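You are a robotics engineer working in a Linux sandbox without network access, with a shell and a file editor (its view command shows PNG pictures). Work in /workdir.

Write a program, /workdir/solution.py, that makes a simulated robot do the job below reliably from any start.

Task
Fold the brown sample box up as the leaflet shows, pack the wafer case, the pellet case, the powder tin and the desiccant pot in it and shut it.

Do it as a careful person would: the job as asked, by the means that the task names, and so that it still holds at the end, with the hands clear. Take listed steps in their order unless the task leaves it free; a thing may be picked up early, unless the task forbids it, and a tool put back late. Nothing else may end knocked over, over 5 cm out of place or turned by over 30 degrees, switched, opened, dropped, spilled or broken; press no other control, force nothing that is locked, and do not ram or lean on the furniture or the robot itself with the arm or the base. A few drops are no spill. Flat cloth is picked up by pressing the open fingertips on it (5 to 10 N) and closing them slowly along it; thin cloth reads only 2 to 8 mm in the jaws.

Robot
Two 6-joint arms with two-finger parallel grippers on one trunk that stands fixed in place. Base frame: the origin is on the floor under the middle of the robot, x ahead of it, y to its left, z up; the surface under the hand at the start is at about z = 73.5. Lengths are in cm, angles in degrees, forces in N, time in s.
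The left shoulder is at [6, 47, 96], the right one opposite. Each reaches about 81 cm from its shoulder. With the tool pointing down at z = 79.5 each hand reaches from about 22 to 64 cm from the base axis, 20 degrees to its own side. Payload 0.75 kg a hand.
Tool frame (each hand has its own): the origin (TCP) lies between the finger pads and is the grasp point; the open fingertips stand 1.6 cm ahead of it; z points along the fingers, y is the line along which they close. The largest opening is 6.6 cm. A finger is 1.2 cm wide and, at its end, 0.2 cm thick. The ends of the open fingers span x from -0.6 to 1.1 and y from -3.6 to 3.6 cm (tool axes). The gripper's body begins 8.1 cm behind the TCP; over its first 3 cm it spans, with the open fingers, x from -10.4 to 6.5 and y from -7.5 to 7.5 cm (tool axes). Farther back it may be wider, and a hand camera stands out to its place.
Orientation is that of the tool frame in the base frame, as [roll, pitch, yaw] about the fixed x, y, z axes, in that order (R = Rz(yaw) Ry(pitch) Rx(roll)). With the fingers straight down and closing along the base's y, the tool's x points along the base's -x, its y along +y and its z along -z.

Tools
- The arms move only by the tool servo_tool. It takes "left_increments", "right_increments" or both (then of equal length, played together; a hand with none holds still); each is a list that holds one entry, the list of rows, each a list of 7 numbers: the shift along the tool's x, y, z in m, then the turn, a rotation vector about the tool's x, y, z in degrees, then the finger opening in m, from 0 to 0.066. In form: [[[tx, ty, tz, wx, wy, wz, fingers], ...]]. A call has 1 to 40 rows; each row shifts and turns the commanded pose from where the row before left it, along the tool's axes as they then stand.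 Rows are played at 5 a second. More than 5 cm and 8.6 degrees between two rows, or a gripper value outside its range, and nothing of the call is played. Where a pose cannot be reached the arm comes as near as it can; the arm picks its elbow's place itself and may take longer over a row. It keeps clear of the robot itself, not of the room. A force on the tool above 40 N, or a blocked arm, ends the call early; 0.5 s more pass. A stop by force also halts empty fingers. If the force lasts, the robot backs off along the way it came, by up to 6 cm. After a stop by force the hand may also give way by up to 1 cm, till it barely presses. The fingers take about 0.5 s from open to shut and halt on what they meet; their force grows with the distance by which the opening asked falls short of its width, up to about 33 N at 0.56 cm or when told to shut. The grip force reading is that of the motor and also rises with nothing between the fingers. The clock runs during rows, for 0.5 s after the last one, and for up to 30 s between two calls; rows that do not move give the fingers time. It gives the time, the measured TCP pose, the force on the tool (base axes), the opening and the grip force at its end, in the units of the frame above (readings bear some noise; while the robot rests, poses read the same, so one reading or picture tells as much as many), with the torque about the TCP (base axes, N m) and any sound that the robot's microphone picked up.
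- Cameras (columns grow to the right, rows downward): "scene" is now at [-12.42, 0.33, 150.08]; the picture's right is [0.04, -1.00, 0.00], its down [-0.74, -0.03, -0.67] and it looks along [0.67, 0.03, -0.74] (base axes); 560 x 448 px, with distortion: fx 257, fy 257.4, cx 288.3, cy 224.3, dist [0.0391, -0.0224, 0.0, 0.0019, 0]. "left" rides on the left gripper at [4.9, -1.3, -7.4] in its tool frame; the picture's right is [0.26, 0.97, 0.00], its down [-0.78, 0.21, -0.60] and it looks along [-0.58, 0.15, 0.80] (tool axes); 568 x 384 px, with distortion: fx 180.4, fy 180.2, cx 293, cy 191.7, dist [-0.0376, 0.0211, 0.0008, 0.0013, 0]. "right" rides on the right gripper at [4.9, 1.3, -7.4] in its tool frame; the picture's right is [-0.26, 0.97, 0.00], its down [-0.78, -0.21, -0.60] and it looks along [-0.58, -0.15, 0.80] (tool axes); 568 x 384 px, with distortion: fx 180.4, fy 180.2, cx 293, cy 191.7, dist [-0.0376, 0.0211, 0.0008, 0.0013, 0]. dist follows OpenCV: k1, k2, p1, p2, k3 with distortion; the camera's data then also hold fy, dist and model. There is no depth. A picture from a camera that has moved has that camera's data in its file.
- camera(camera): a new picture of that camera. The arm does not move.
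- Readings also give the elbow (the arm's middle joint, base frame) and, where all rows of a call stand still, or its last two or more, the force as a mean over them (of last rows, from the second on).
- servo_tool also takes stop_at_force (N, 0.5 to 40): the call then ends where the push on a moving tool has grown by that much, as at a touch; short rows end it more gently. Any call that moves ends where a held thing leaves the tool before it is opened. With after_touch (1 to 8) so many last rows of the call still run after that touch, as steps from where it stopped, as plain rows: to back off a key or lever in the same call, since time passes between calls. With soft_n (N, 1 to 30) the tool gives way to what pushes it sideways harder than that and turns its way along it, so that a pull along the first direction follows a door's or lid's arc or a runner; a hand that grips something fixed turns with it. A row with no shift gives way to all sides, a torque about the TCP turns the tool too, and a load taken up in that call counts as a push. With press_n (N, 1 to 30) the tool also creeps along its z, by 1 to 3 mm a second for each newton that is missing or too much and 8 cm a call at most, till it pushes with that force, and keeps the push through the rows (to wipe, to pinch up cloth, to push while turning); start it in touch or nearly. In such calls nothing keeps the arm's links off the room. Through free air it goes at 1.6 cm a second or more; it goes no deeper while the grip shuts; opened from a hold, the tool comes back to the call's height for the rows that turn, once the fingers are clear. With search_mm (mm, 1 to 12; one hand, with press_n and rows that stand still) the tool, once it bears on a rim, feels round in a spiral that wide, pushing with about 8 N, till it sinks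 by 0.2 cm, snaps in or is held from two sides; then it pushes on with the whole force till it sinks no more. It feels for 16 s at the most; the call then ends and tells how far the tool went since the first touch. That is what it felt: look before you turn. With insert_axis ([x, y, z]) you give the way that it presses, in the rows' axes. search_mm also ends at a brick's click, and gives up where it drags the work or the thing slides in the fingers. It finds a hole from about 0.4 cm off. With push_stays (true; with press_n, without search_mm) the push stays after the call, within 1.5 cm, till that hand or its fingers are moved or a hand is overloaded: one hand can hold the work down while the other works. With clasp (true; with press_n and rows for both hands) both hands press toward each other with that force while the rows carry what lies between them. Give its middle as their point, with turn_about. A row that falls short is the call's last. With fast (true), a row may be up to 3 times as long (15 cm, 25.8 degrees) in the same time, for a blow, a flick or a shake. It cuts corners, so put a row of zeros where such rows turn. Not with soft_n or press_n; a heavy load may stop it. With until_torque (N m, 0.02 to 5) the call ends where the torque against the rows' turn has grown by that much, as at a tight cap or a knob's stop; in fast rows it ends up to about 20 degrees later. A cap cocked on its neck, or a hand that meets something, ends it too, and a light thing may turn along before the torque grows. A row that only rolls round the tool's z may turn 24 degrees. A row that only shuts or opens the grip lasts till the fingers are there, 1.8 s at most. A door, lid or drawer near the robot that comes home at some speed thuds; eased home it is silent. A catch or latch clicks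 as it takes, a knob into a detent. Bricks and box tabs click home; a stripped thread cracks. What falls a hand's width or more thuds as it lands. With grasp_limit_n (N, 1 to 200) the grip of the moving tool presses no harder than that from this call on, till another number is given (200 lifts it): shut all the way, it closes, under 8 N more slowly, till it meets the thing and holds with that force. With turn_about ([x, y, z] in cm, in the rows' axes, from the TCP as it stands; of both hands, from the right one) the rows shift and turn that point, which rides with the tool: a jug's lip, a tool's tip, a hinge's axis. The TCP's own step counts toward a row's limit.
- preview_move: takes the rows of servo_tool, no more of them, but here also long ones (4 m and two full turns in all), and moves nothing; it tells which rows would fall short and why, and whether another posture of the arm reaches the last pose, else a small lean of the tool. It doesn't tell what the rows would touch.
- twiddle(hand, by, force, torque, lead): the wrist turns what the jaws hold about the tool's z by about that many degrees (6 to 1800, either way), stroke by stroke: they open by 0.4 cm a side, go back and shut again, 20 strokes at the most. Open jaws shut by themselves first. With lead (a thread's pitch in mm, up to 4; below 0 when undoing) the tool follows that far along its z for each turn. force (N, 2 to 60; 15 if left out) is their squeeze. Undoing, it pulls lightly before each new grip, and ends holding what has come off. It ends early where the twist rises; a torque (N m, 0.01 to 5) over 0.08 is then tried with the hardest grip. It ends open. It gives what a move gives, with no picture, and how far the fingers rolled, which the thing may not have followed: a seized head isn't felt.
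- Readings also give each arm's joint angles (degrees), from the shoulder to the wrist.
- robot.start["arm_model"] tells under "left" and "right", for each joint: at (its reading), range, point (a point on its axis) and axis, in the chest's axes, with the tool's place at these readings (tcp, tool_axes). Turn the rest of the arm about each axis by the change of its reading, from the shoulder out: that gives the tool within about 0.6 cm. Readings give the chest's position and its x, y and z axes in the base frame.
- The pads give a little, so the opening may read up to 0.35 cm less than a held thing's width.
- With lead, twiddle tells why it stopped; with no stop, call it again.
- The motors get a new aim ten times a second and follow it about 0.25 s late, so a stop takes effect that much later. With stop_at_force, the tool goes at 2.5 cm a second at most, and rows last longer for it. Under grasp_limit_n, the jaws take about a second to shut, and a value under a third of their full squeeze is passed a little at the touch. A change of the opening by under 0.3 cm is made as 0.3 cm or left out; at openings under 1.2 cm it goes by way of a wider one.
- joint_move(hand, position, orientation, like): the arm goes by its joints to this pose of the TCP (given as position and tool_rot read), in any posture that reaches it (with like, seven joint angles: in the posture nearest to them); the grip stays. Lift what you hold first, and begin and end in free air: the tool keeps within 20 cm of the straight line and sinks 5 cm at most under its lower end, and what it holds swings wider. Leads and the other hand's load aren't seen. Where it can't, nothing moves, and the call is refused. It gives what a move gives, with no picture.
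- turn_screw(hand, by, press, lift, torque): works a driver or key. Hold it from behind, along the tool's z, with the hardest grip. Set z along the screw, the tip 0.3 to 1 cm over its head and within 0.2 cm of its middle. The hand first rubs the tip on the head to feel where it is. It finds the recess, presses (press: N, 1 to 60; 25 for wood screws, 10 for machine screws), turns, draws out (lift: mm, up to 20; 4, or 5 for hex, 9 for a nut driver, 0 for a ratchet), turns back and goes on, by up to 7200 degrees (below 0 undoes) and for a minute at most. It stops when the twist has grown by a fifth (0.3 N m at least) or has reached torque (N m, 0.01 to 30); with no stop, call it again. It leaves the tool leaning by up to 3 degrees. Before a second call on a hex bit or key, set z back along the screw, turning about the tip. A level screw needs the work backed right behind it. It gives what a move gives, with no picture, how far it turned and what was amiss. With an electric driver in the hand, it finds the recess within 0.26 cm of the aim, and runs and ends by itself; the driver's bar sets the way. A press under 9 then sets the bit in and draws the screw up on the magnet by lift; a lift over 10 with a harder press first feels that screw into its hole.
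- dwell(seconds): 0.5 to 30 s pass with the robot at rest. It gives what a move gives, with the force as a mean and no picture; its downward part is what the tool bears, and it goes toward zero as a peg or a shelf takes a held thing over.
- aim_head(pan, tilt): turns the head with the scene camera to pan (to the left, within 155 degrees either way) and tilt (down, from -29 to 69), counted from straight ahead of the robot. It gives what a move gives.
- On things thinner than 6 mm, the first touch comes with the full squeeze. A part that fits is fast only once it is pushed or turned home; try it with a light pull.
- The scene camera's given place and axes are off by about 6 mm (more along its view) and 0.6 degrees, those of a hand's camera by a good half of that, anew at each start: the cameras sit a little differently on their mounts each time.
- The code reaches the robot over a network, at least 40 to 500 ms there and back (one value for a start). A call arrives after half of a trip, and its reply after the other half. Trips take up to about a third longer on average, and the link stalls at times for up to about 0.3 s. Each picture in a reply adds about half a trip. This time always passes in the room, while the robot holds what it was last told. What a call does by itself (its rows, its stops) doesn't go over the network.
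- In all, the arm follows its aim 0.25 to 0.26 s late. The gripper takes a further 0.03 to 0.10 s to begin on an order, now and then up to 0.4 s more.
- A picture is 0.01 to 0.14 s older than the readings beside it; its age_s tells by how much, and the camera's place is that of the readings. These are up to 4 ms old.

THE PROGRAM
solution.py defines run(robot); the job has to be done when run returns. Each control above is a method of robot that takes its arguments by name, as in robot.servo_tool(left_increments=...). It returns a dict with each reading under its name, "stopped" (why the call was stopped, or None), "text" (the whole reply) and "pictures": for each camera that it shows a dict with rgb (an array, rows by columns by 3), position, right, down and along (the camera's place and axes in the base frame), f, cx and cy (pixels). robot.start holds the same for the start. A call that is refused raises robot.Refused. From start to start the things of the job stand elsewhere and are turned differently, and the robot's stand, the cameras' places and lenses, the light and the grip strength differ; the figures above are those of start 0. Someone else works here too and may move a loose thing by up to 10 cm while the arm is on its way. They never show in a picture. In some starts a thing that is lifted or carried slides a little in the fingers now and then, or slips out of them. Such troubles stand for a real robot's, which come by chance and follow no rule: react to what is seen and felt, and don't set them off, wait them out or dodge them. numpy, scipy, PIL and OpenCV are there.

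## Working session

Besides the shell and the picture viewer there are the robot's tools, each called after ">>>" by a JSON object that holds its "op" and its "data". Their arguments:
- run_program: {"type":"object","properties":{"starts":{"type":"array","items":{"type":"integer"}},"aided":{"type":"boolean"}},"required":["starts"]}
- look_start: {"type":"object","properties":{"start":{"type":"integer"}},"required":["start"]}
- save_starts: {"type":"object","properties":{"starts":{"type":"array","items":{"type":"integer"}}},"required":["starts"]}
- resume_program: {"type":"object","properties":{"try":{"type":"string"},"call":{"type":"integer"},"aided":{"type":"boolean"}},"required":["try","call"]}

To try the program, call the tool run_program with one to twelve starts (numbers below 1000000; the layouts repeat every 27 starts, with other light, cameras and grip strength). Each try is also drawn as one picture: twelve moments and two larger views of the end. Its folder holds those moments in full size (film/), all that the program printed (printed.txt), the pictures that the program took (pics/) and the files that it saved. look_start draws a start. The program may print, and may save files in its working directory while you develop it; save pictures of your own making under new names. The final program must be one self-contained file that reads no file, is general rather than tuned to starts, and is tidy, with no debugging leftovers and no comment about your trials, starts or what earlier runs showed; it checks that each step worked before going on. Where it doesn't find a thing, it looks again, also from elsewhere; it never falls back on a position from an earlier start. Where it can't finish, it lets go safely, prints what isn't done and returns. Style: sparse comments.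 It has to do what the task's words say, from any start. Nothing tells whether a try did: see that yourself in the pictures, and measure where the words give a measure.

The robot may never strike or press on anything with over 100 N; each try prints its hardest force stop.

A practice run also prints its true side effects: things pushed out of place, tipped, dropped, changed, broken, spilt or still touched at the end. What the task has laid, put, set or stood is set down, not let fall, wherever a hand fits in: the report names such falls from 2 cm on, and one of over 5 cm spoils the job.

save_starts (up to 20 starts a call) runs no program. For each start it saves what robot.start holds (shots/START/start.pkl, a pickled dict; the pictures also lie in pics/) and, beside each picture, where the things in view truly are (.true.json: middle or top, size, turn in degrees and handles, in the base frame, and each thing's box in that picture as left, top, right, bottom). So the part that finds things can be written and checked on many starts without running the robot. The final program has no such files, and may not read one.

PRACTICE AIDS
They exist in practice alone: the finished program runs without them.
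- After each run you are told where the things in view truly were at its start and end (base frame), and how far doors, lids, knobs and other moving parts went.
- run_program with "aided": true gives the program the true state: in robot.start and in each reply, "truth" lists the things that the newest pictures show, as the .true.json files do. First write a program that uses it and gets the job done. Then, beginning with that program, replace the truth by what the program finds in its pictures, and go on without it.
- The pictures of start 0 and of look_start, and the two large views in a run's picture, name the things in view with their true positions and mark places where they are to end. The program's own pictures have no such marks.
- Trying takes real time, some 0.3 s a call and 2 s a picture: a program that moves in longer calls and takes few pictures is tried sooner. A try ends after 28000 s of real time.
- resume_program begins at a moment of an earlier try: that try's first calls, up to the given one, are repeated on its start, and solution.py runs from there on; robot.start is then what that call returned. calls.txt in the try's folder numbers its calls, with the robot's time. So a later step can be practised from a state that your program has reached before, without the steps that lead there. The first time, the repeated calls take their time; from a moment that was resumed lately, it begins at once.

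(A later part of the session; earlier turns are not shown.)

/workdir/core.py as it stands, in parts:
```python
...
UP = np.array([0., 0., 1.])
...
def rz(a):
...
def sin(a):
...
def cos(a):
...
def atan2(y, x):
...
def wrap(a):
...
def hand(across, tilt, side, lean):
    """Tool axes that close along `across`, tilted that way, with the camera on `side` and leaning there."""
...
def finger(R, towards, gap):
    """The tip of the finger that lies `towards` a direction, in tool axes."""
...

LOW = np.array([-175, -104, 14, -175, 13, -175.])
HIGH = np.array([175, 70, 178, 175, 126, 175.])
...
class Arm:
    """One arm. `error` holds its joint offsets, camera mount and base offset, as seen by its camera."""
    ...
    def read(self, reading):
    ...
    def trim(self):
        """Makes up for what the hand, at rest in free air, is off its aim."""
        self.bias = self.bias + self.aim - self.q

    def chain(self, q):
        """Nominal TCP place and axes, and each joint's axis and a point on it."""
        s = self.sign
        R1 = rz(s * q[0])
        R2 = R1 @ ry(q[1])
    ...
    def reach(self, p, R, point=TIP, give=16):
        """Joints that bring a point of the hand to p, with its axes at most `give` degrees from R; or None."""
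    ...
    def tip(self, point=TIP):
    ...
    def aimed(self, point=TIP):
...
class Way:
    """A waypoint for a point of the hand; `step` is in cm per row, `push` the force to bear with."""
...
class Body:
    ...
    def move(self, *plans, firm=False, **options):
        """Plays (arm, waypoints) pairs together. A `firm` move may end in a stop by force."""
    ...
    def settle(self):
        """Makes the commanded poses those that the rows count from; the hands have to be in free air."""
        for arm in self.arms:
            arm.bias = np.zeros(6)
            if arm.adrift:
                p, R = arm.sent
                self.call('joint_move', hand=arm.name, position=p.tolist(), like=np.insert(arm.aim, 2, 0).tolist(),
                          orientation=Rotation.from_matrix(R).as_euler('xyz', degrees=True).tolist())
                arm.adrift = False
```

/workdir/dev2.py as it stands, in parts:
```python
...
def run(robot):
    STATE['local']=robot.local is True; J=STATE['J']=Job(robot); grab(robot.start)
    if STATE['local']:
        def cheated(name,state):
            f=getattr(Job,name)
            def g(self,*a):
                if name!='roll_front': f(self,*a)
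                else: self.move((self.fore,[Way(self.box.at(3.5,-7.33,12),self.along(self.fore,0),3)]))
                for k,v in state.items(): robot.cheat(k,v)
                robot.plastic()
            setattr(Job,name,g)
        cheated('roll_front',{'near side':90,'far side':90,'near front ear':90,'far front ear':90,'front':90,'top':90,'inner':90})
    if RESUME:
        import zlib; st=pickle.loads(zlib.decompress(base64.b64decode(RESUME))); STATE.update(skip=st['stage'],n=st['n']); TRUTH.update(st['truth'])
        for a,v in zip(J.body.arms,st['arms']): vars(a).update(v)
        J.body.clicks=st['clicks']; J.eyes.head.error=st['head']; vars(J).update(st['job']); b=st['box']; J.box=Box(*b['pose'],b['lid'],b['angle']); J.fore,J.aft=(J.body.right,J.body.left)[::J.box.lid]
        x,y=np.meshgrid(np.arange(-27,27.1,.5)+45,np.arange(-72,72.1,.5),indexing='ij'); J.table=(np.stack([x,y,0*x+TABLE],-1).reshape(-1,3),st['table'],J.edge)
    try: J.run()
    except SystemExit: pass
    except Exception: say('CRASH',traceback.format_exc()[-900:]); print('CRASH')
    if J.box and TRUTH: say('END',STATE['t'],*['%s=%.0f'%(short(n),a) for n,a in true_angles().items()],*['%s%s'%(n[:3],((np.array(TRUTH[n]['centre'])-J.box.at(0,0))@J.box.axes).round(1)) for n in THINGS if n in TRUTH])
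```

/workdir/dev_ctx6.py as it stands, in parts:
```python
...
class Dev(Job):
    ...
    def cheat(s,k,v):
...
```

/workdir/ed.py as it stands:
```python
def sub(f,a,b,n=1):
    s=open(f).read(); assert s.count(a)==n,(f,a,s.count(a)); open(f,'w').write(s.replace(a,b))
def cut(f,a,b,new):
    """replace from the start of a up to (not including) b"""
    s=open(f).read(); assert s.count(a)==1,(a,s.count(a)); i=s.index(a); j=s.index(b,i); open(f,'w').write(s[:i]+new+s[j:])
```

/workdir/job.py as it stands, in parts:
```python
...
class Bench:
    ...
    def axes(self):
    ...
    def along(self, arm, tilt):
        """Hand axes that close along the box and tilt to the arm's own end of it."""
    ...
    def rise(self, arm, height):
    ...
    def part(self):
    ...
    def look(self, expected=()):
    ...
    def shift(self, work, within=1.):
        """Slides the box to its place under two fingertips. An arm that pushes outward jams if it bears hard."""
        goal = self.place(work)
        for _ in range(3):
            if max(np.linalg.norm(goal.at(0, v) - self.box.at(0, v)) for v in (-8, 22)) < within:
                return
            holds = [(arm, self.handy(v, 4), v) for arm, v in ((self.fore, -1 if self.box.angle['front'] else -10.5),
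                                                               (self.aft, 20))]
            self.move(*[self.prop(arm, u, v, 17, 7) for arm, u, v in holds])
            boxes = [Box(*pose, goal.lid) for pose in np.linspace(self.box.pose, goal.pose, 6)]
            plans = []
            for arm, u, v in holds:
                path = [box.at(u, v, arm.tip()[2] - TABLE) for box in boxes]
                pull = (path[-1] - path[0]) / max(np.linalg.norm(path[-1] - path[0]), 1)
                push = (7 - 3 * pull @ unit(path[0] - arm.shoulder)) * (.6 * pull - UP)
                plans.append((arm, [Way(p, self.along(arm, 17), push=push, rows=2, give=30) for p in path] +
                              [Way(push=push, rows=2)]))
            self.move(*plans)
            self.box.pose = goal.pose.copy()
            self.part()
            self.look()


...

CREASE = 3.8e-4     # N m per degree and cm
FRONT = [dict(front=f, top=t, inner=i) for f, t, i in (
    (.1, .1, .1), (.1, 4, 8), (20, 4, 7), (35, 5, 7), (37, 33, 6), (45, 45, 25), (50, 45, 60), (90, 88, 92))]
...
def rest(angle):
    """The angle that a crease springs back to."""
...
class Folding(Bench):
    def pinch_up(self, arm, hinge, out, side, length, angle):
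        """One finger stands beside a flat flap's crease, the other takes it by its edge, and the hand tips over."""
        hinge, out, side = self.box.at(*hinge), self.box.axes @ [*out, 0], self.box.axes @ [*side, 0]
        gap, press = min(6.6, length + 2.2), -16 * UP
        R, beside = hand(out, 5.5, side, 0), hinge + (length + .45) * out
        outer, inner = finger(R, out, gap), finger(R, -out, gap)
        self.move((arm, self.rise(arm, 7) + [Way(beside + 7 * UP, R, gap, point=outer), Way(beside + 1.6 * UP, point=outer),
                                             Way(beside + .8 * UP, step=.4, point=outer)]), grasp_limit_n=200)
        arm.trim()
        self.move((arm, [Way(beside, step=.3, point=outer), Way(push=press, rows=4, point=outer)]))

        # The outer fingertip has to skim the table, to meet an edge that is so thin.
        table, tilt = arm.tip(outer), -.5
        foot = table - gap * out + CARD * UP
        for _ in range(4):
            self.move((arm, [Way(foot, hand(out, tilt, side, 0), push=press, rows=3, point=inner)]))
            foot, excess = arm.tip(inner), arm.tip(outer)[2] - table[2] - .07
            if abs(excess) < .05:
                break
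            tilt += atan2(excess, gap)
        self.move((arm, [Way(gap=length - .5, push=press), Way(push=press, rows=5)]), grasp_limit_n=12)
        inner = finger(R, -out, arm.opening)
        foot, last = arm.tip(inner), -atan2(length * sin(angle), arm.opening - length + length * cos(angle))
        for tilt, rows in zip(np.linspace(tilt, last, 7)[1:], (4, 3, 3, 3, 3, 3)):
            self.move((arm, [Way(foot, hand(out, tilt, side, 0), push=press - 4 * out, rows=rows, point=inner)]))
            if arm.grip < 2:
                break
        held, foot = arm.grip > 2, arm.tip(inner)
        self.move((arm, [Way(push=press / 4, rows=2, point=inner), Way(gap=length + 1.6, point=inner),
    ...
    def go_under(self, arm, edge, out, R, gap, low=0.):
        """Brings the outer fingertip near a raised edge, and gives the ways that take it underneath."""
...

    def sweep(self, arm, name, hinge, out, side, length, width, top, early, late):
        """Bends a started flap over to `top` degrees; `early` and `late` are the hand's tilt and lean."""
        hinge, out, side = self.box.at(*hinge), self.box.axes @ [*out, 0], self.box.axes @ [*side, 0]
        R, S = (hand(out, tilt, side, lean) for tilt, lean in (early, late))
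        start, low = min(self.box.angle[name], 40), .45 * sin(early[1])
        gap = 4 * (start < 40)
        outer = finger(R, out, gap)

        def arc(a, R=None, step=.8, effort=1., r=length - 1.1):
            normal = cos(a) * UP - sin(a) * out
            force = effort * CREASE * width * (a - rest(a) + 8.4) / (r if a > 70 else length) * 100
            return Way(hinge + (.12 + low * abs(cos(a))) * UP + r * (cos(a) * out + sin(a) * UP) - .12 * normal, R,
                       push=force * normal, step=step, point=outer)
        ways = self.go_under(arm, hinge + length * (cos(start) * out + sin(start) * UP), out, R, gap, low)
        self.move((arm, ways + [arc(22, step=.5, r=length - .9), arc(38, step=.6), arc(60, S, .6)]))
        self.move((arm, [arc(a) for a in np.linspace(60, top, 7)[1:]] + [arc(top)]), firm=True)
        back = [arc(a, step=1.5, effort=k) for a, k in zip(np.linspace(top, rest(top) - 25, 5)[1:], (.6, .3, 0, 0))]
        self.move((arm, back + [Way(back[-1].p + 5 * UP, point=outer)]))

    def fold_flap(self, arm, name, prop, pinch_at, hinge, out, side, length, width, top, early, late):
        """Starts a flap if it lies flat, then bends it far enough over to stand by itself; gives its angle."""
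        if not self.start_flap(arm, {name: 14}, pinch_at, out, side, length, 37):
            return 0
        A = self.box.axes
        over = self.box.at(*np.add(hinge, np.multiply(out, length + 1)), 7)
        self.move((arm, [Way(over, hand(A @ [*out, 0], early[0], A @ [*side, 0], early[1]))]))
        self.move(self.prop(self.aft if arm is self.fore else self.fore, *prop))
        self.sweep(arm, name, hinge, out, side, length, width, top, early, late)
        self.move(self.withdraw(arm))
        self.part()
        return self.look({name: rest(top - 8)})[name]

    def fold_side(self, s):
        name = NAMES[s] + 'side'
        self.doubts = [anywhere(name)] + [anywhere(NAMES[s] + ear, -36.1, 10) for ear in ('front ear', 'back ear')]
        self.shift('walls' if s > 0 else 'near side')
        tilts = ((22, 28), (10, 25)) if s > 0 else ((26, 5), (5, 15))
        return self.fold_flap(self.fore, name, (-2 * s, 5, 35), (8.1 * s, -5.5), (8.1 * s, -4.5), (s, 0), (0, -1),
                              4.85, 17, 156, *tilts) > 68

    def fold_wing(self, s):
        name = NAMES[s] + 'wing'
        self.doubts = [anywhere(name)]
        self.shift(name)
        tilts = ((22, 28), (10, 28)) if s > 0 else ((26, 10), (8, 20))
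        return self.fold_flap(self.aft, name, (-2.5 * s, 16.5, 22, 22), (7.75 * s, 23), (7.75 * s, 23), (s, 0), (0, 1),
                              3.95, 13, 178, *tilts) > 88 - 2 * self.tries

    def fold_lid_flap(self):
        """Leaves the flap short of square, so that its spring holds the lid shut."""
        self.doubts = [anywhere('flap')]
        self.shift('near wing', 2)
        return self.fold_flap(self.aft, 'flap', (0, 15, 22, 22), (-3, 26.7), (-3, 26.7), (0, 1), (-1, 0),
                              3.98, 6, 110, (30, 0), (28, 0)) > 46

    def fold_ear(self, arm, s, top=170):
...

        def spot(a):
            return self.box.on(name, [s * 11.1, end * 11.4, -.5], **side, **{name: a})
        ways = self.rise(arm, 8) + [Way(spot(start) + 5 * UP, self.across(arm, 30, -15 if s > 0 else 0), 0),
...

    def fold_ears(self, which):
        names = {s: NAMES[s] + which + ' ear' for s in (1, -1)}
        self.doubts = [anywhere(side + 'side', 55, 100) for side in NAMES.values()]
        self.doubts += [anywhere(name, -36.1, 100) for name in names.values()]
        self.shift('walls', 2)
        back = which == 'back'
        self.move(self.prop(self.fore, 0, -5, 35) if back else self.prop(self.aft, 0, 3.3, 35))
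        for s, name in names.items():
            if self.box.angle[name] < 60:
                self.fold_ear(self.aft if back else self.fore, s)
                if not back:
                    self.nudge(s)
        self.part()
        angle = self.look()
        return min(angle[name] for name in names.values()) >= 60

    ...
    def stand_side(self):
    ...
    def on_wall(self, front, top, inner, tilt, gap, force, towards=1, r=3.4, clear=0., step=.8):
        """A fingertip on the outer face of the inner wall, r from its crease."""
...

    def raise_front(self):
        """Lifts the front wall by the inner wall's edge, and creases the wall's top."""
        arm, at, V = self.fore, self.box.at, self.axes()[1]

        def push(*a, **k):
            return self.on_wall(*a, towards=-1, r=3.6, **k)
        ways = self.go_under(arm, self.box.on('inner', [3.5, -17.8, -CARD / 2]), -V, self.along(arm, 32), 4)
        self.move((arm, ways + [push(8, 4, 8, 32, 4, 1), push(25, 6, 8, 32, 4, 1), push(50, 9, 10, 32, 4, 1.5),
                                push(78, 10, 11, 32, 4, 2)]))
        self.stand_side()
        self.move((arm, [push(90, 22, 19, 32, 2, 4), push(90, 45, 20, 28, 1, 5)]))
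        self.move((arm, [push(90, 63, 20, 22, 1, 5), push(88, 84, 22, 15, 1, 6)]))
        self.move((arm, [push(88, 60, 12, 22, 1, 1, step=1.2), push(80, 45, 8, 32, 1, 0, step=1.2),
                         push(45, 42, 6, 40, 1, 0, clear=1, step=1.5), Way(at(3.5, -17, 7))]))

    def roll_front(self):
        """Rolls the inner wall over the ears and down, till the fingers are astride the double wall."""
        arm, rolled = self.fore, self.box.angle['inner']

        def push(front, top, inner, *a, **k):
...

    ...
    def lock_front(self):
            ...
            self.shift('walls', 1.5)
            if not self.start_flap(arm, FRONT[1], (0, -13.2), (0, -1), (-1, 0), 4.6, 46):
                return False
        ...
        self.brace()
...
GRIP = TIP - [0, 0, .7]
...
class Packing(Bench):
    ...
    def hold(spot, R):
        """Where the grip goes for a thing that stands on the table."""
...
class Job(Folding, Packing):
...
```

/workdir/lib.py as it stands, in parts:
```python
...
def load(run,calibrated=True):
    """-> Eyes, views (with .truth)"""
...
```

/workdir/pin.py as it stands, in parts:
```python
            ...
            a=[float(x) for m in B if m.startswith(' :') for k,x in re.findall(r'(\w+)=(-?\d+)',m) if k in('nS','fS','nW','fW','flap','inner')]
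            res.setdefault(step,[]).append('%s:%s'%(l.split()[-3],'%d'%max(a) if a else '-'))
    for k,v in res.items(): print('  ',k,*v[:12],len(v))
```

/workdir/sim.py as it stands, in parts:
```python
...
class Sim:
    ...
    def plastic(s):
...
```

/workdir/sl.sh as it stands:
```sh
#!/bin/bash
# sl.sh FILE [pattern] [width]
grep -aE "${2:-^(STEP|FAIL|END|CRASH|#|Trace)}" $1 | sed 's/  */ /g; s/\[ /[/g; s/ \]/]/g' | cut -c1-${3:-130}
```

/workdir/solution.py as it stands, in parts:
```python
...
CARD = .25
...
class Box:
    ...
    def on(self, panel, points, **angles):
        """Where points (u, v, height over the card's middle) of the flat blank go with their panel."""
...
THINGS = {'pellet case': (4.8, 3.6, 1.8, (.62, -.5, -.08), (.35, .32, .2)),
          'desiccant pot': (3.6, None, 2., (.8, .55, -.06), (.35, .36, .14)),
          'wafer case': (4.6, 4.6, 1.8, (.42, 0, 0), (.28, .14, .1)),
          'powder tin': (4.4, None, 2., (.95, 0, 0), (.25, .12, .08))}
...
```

>>> {"op": "resume_program", "data": {"try": "039_start54", "call": 210, "aided": true}}

```text
start 54: the program ran to its end; ended at 608 s after 72 calls; force stops 0; side effects: courier box lid is still touched; picture: runs/041_start54/film.png
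truly, at the start (base frame, cm): brown sample box middle [45.7, 13.6, 73.6], turned -169.0 degrees; wafer case middle [57.3, 34.9, 74.4], turned 119.0 degrees; brown sample box inside top [45.8, 13.4, 73.8], turned -169.0 degrees; pellet case middle [50.2, 45.5, 74.4], turned 161.0 degrees; powder tin middle [55.1, -35.3, 74.5], turned -173.0 degrees; desiccant pot middle [42.0, -20.1, 74.5], turned 95.0 degrees; brown sample box inner wall middle [42.7, 28.8, 73.6], turned to 0.0 degrees (shut 90.0, open 0.0); brown sample box wall top middle [43.3, 26.1, 73.6], turned to -0.0 degrees (shut 90.0, open 0.0); brown sample box front wall middle [43.8, 23.4, 73.6], turned to -0.0 degrees (shut 90.0, open 0.0); brown sample box left front ear middle [54.1, 25.6, 73.6], turned to -0.0 degrees (shut 90.0, open 0.0); brown sample box right front ear middle [33.4, 21.6, 73.6], turned to -0.0 degrees (shut 90.0, open 0.0); brown sample box right back ear middle [37.3, 1.7, 73.6], turned to 0.0 degrees (shut 90.0, open 0.0); brown sample box right lid wing middle [40.2, -7.8, 73.6], turned to 0.0 degrees (shut 90.0, open 0.0); brown sample box left side middle [56.1, 15.6, 73.6], turned to -0.0 degrees (shut 90.0, open 0.0); brown sample box right side middle [35.4, 11.5, 73.6], turned to -0.0 degrees (shut 90.0, open 0.0); brown sample box lid middle [49.5, -5.7, 73.6], turned to 0.0 degrees (shut 90.0, open 0.0)
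truly, at the end (base frame, cm): brown sample box middle [40.4, 12.2, 73.7], turned 172.0 degrees; wafer case middle [57.3, 34.9, 74.4], turned 119.0 degrees; brown sample box inside top [40.3, 12.0, 73.8], turned 172.0 degrees; pellet case middle [50.2, 45.5, 74.4], turned 161.0 degrees; powder tin middle [55.1, -35.3, 74.5], turned -173.0 degrees; desiccant pot middle [41.8, -35.3, 74.5], turned 77.0 degrees; brown sample box lid middle [37.7, -7.2, 73.6], turned to 0.1 degrees (shut 90.0, open 0.0); brown sample box back wall middle [39.0, 2.2, 73.6], turned to -0.1 degrees (shut 90.0, open 0.0); brown sample box left lid wing middle [45.4, -8.6, 75.5], turned to 88.0 degrees (shut 90.0, open 0.0); brown sample box right lid wing middle [28.2, -6.3, 73.7], turned to 0.4 degrees (shut 90.0, open 0.0); brown sample box right back ear middle [34.0, 5.6, 76.0], turned to 87.2 degrees (shut 90.0, open 0.0); brown sample box left back ear middle [44.8, 3.8, 76.1], turned to 81.2 degrees (shut 90.0, open 0.0); brown sample box lid flap middle [36.5, -16.2, 73.7], turned to 0.4 degrees (shut 90.0, open 0.0); brown sample box right side middle [32.3, 13.3, 76.1], turned to 90.6 degrees (shut 90.0, open 0.0); brown sample box left side middle [48.5, 11.1, 76.1], turned to 89.0 degrees (shut 90.0, open 0.0); brown sample box inner wall middle [41.3, 19.1, 76.1], turned to 92.7 degrees (shut 90.0, open 0.0)
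truly, parts that move: brown sample box inner wall turns from 90 (shut) to 0 (open) degrees: 0 at the start, 0 to 108.8 on the way, 92.7 at the end; brown sample box wall top turns from 90 (shut) to 0 (open) degrees: -0 at the start, -0 to 89.3 on the way, 86.4 at the end; brown sample box front wall turns from 90 (shut) to 0 (open) degrees: -0 at the start, -0.2 to 90.6 on the way, 89.4 at the end; brown sample box left front ear turns from 90 (shut) to 0 (open) degrees: -0 at the start, -19.8 to 155.2 on the way, 89.6 at the end; brown sample box right front ear turns from 90 (shut) to 0 (open) degrees: -0 at the start, -41.6 to 159.1 on the way, 89.6 at the end; brown sample box right back ear turns from 90 (shut) to 0 (open) degrees: 0 at the start, -41.5 to 167.2 on the way, 87.2 at the end; brown sample box right lid wing turns from 90 (shut) to 0 (open) degrees: 0 at the start, 0 to 0.5 on the way, 0.4 at the end; brown sample box left side turns from 90 (shut) to 0 (open) degrees: -0 at the start, -0 to 144.2 on the way, 89 at the end
```

```bash
cd /workdir && grep -a ARC runs/041*/log.txt; python3 pin.py 041; ls runs/041*/pics | grep png | tail -4
```

```text
ARC 75 at 61 r 3.27 v 0.36 true 66 F [12. -6. -2.]
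ARC 90 at 79 r 2.97 v 0.39 true 80 F [10. -4. -2.]
ARC 105 at 88 r 2.99 v 0.41 true 89 F [11. -5. -1.]
ARC 120 at 100 r 3.03 v 0.40 true 103 F [10. -4.  0.]
ARC 135 at 118 r 2.90 v 0.39 true 122 F [ 8. -3.  2.]
ARC 150 at 130 r 2.85 v 0.33 true 135 F [ 4. -1.  6.]
ARC 160 at 146 r 2.76 v 0.35 true 153 F [2. 0. 7.]
ARC 170 at 160 r 2.70 v 0.33 true 166 F [1. 1. 7.]
ARC 150 at 147 r 2.97 v 0.31 true 152 F [ 2. -1. -4.]
ARC 130 at 132 r 3.00 v 0.11 true 137 F [ 0.  2. -3.]
ARC 110 at 118 r 3.20 v -0.20 true 121 F [-5.  4.  4.]
ARC 90 at 101 r 2.99 v -0.40 true 104 F [-6.  4.  3.]
041_start54
   fold_wing 1 228:26 244:31 2
314_left.png
317_left.png
321_left.png
326_left.png
```

```bash
cd /workdir && python3 - <<'E'
from ed import *
sub('job.py',"CREASE = 3.8e-4     # N m per degree and cm\n","")
cut('job.py',"    def sweep(self","    def fold_flap",
'''    def sweep(self, arm, name, hinge, out, side, length, top, more, early, late):
        """Bends a started flap over to `top` degrees, with `more` force at the last; the hand's tilt and lean go
        from `early` to `late`."""
        hinge, out, side = self.box.at(*hinge), self.box.axes @ [*out, 0], self.box.axes @ [*side, 0]
        R, S = (hand(out, tilt, side, lean) for tilt, lean in (early, late))
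        start, low = min(self.box.angle[name], 40), .45 * sin(early[1])
        gap = 4 * (start < 40)
        outer = finger(R, out, gap)

        def arc(a, force, R=None, step=.6, r=length - 1.15):
            normal = cos(a) * UP - sin(a) * out
            return Way(hinge + (.12 + low * abs(cos(a))) * UP + r * (cos(a) * out + sin(a) * UP) - .12 * normal, R,
                       push=force * normal, step=step, point=outer)
        ways = self.go_under(arm, hinge + length * (cos(start) * out + sin(start) * UP), out, R, gap, low)
        self.move((arm, ways + [arc(22, 3, step=.5, r=length - .9), arc(38, 4), arc(60, 4, S)]))
        self.move((arm, [arc(a, 5) for a in np.linspace(60, top - 24, 6)[1:]] +
                   [arc(top, 5 + more, step=.4), arc(top, 5 + more)]), firm=True)
        back = [arc(a, force, step=1.5) for a, force in zip(np.linspace(top, rest(top) - 25, 5)[1:], (2, 1, 0, 0))]
        self.move((arm, back + [Way(back[-1].p + 5 * UP, point=outer)]))

''')
sub('job.py',"out, side, length, width, top, early, late):\n        \"\"\"Starts","out, side, length, top, more, early, late):\n        \"\"\"Starts")
sub('job.py',"self.sweep(arm, name, hinge, out, side, length, width, top, early, late)","self.sweep(arm, name, hinge, out, side, length, top, more, early, late)")
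sub('job.py',"4.85, 17, 156, *tilts)","4.85, 156, 13, *tilts)")
sub('job.py',"3.95, 13, 178, *tilts)","3.95, 178, 7, *tilts)")
sub('job.py',"3.98, 6, 110, (30, 0)","3.98, 110, 0, (30, 0)")
sub('job.py',"7), hand(A @","7), hand(A @") if 0 else None
sub('job.py',"np.multiply(out, length + 1)), 7)","np.multiply(out, length - 1)), 7)")
cut('job.py',"        def spot(a):\n            return self.box.on(name, [s * 12, -4.5, -.4]","    def fold_ears",
'''        def spot(a, clear=.4):
            return self.box.on(name, [s * 12, -4.5, -clear], **{name: a})
        self.move((self.fore, self.rise(self.fore, 8) + [
            Way(spot(55, 2.6) + 5 * UP, self.across(self.fore, 25, -6 * s), 0), Way(spot(55, 2.6) + UP, step=1.5),
            Way(spot(75), step=1.5), Way(spot(97), step=.6), Way(spot(65, 1), step=1), Way(spot(65, 1) + 5 * UP)]))

''')
cut('job.py',"    def raise_front(self):","    def roll_front",
'''    def raise_front(self):
        """Lifts the front wall by the inner wall's edge, and creases the wall's top.

        A short lever sees to it that the top's crease gives, and not the inner wall's beside it."""
        arm, at, V = self.fore, self.box.at, self.axes()[1]

        def push(front, top, force, gap=6.6, r=1.6, **options):
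            return self.on_wall(front, top, 11, 32, gap, force, -1, r, **options)
        ways = self.go_under(arm, self.box.on('inner', [3.5, -17.8, -CARD / 2]), -V, self.along(arm, 32), 4)
        self.move((arm, ways + [push(8, 2, 1, 4, 3.6), push(24, 3, 1, 4, 2.8), push(45, 4, 1.5, 5), push(78, 6, 2)]))
        self.stand_side()
        self.move((arm, [push(90, 20, 6, step=.4), push(90, 52, 7, step=.4)]))
        self.move((arm, [push(90, 72, 8, step=.3), push(89, 92, 9, step=.3), push(89, 92, 9)]))
        self.move((arm, [push(88, 55, 1), push(75, 40, 0, step=1.2), push(36, 36, 0, clear=1, step=1.5),
                         push(36, 36, 0, r=6.5, clear=1, step=2), Way(at(3.5, -18, 10))]))

''')
sub('job.py',"(0, -1), (-1, 0), 4.6, 46)","(0, -1), (-1, 0), 4.6, 42)")
sub('core.py',"LOW = np.array([-175, -104, 14,","LOW = np.array([-175, -104, 30,")
sub('core.py','''        self.bias = self.bias + self.aim - self.q
''','''        self.bias = self.bias + self.aim - self.q
        self.adrift |= self.astray()

    def astray(self):
        return np.linalg.norm(self.tip() - self.aimed()[0]) > 1.6
''')
sub('core.py',"            if arm.adrift:\n","            if arm.adrift or arm.astray():\n")
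E
python3 mk2.py clean; cat > rch.py <<'E'
import json,pickle,glob
exec(open('/workdir/solution.py').read())
st=pickle.load(open('shots/0/start.pkl','rb'))
arms=[Arm(n,st) for n in('left','right')]
for n in range(27):
    T={t['name']:t for f in('scene','left','right') for t in json.load(open(f'shots/{n}/pics/000_{f}.true.json'))['things']}
    for name in THINGS:
        if name not in T: print(n,name,'unseen'); continue
        spot=np.array(T[name]['centre']); best=[]
        for arm in arms:
            home=atan2(*(arm.shoulder-spot)[1::-1]); width=THINGS[name][1]
            for lean in range(5,41,5):
                for swing in wrap(np.arange(0,360,90 if width else 30)+(T[name]['yaw']-home if width else 0)):
                    side,across=rz(home+swing).T[:2]; R=hand(across,0,side,lean)
                    q=arm.reach(Packing.hold(spot,R)-.3*(UP+side),R,GRIP,0)
                    if abs(swing)<95 and q is not None: best.append((lean,round(q[2]),arm.name,round(swing)))
        b=min(best,key=lambda b:(b[0],-b[1])) if best else None
        if b is None or b[0]>10: print(n,name,spot[:2].round(),b)
E
python3 rch.py
```

```text
8 powder tin [ 66. -30.] (15, 44, 'right', 0)
15 powder tin [ 71. -24.] (30, 37, 'right', 0)
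17 pellet case [63. 18.] (20, 43, 'left', 27)
22 powder tin [ 70. -28.] (25, 45, 'right', 0)
23 powder tin [ 68. -25.] (20, 35, 'right', 0)
```

```bash
cd /workdir && python3 - <<'E'
from ed import *
sub('job.py',"def pinch_up(self, arm, hinge, out, side, length, angle):","def pinch_up(self, arm, squeeze, force, hinge, out, side, length, angle):")
sub('job.py',"min(6.6, length + 2.2), -16 * UP","min(6.6, length + 2.2), -force * UP")
sub('job.py',"Way(push=press, rows=5)]), grasp_limit_n=12)","Way(push=press, rows=5)]), grasp_limit_n=squeeze)")
sub('job.py','''        for _ in range(3):
            if sum(self.box.angle[name] for name in started) > 7:
                break
            held = self.pinch_up(arm, *where)''','''        for squeeze, force in PINCHES:
            if sum(self.box.angle[name] for name in started) > 7:
                break
            held = self.pinch_up(arm, squeeze, force, *where)''')
sub('job.py',"FRONT = [dict(","PINCHES = [(12, 16), (15, 22), (9, 21)]     # squeeze and downward force\nFRONT = [dict(")
sub('dev2.py',"    if STATE['local']:\n        def cheated","    k=int(abs(robot.start['left_position'][0])*100)%3; PINCHES[:]=PINCHES[k:]+PINCHES[:k]\n    if STATE['local']:\n        def cheated")
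sub('pin.py',"res.setdefault(step,[]).append('%s:%s'%(l.split()[-3],","res.setdefault(step,[]).append('%s(%s):%s'%(l.split()[-3],l.split()[2],")
E
cat >> dev2.py <<'E'
E
python3 - <<'E'
import re
s=open('/workdir/sim2.py').read(); print(s[-1500:])
E
```

```text
ny(): return
            X=np.vstack([X[f]]+[a+(b-a)*(1-a[2])/(b[2]-a[2]) for a in X[f] for b in X[~f]])
            px=X[:,:2]/X[:,2:]*c['f']+[c['cx'],c['cy']]
            cv2.fillConvexPoly(big,cv2.convexHull((((px+.5)*3-.5)*4).clip(-4e5,4e5).astype(np.int32)),tuple(float(x)*200 for x in col),8,2)
        big=cv2.resize(im,None,fx=3,fy=3); paint(np.array([[x,y,TABLE] for x in(s.edge,120) for y in(-60,90)]),(1,1,1)); G=[]
        for g,V in s.V.items():
            P=V@d.geom_xmat[g].reshape(3,3).T+d.geom_xpos[g]*100; n=m.geom(g).name
            if n.startswith(camera) and 'finger' not in n: continue
            G.append((-1e3 if P[:,2].max()<TABLE+.6 else -np.linalg.norm(P.mean(0)-eye),g,n,P,V))
        for _,g,n,P,V in sorted(G,key=lambda x:x[:2]):
            if n in COL:
                paint(P,COL[n][0]); top=P[V[:,2]>0]; paint(top,COL[n][1]); paint((top-top.mean(0))*.6+top.mean(0),(1,1,1))
            else: paint(P,(.15,.15,.15) if n.startswith(('left ','right ','plate')) else (.85,.8,.73) if n=='leaflet' else (.9,.75,.55))
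        c['rgb']=cv2.resize(big,(w,h),interpolation=cv2.INTER_AREA); s.last=c['rgb']
        return {'pictures':{camera:c},'truth':s.truth()}
if __name__=='__main__':
    n=int(sys.argv[1]); src=os.path.abspath('solution.py'); D='/tmp/m%d'%n; os.makedirs(D,exist_ok=True); os.chdir(D); os.system('rm -f log.* views.pkl')
    S=Sim2(n); import time; t=time.time()
    runpy.run_path(src)['run'](S); print('END',n,'%.0f'%S.d.time,'%.0f'%(time.time()-t))
```

```bash
cd /workdir && python3 - <<'E'
from ed import *
sub('dev2.py',"        cheated('roll_front'","""        def sf(self,arm,started,*where):
            self.pinch_up(arm,*PINCHES[0],*where); self.part()
            for k,v in started.items(): robot.cheat(k,v)
            robot.plastic(); self.look(started); return True
        Job.start_flap=sf
        cheated('roll_front'""")
E
python3 mk2.py && (timeout 570 python3 sim2.py 12 >/dev/null 2>&1 & timeout 570 python3 sim2.py 0 >/dev/null 2>&1; wait; for L in 12 0; do ./sl.sh /tmp/m$L/log.txt '^(STEP|FAIL|END|CRASH|Trace)' 120 | grep -v pinch | cut -d' ' -f1-14 | sed 's/ call.*//; s/STEP //' | tr '\n' ';' | cut -c1-900; echo; done)
```

```text
calibrate;make_room;fold_side -1;fold_side 1;fold_ears back;fold_ears front;lock_front;fold_wing 1;fold_wing -1;fold_lid_flap;tuck_ears;pack wafer case;pack pellet case;pack powder tin;pack desiccant pot;raise_back;raise_back;shut_lid;shut_lid;shut_lid;shut_lid;shut_lid;FAIL shut_lid the box is not where it was;regroup;make_room;FAIL regroup the left hand cannot reach [72. -16. 86.];regroup;make_room;FAIL regroup the left hand cannot reach [12. -17. 86.];END 807.3 front=90 top=90 inner=90 back=42 lid=44 flap=49 nS=90 nFE=89 nBE=85 nW=90 fS=90 fFE=89;

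calibrate;make_room;park desiccant pot;fold_side -1;fold_side -1;fold_side -1;fold_side -1;fold_side -1;fold_side -1;fold_side -1;END 436.0 front=0 top=-0 inner=-0 back=0 lid=-0 flap=0 nS=-0 nFE=-0 nBE=-0 nW=-0 fS=8 fFE=-0;
```

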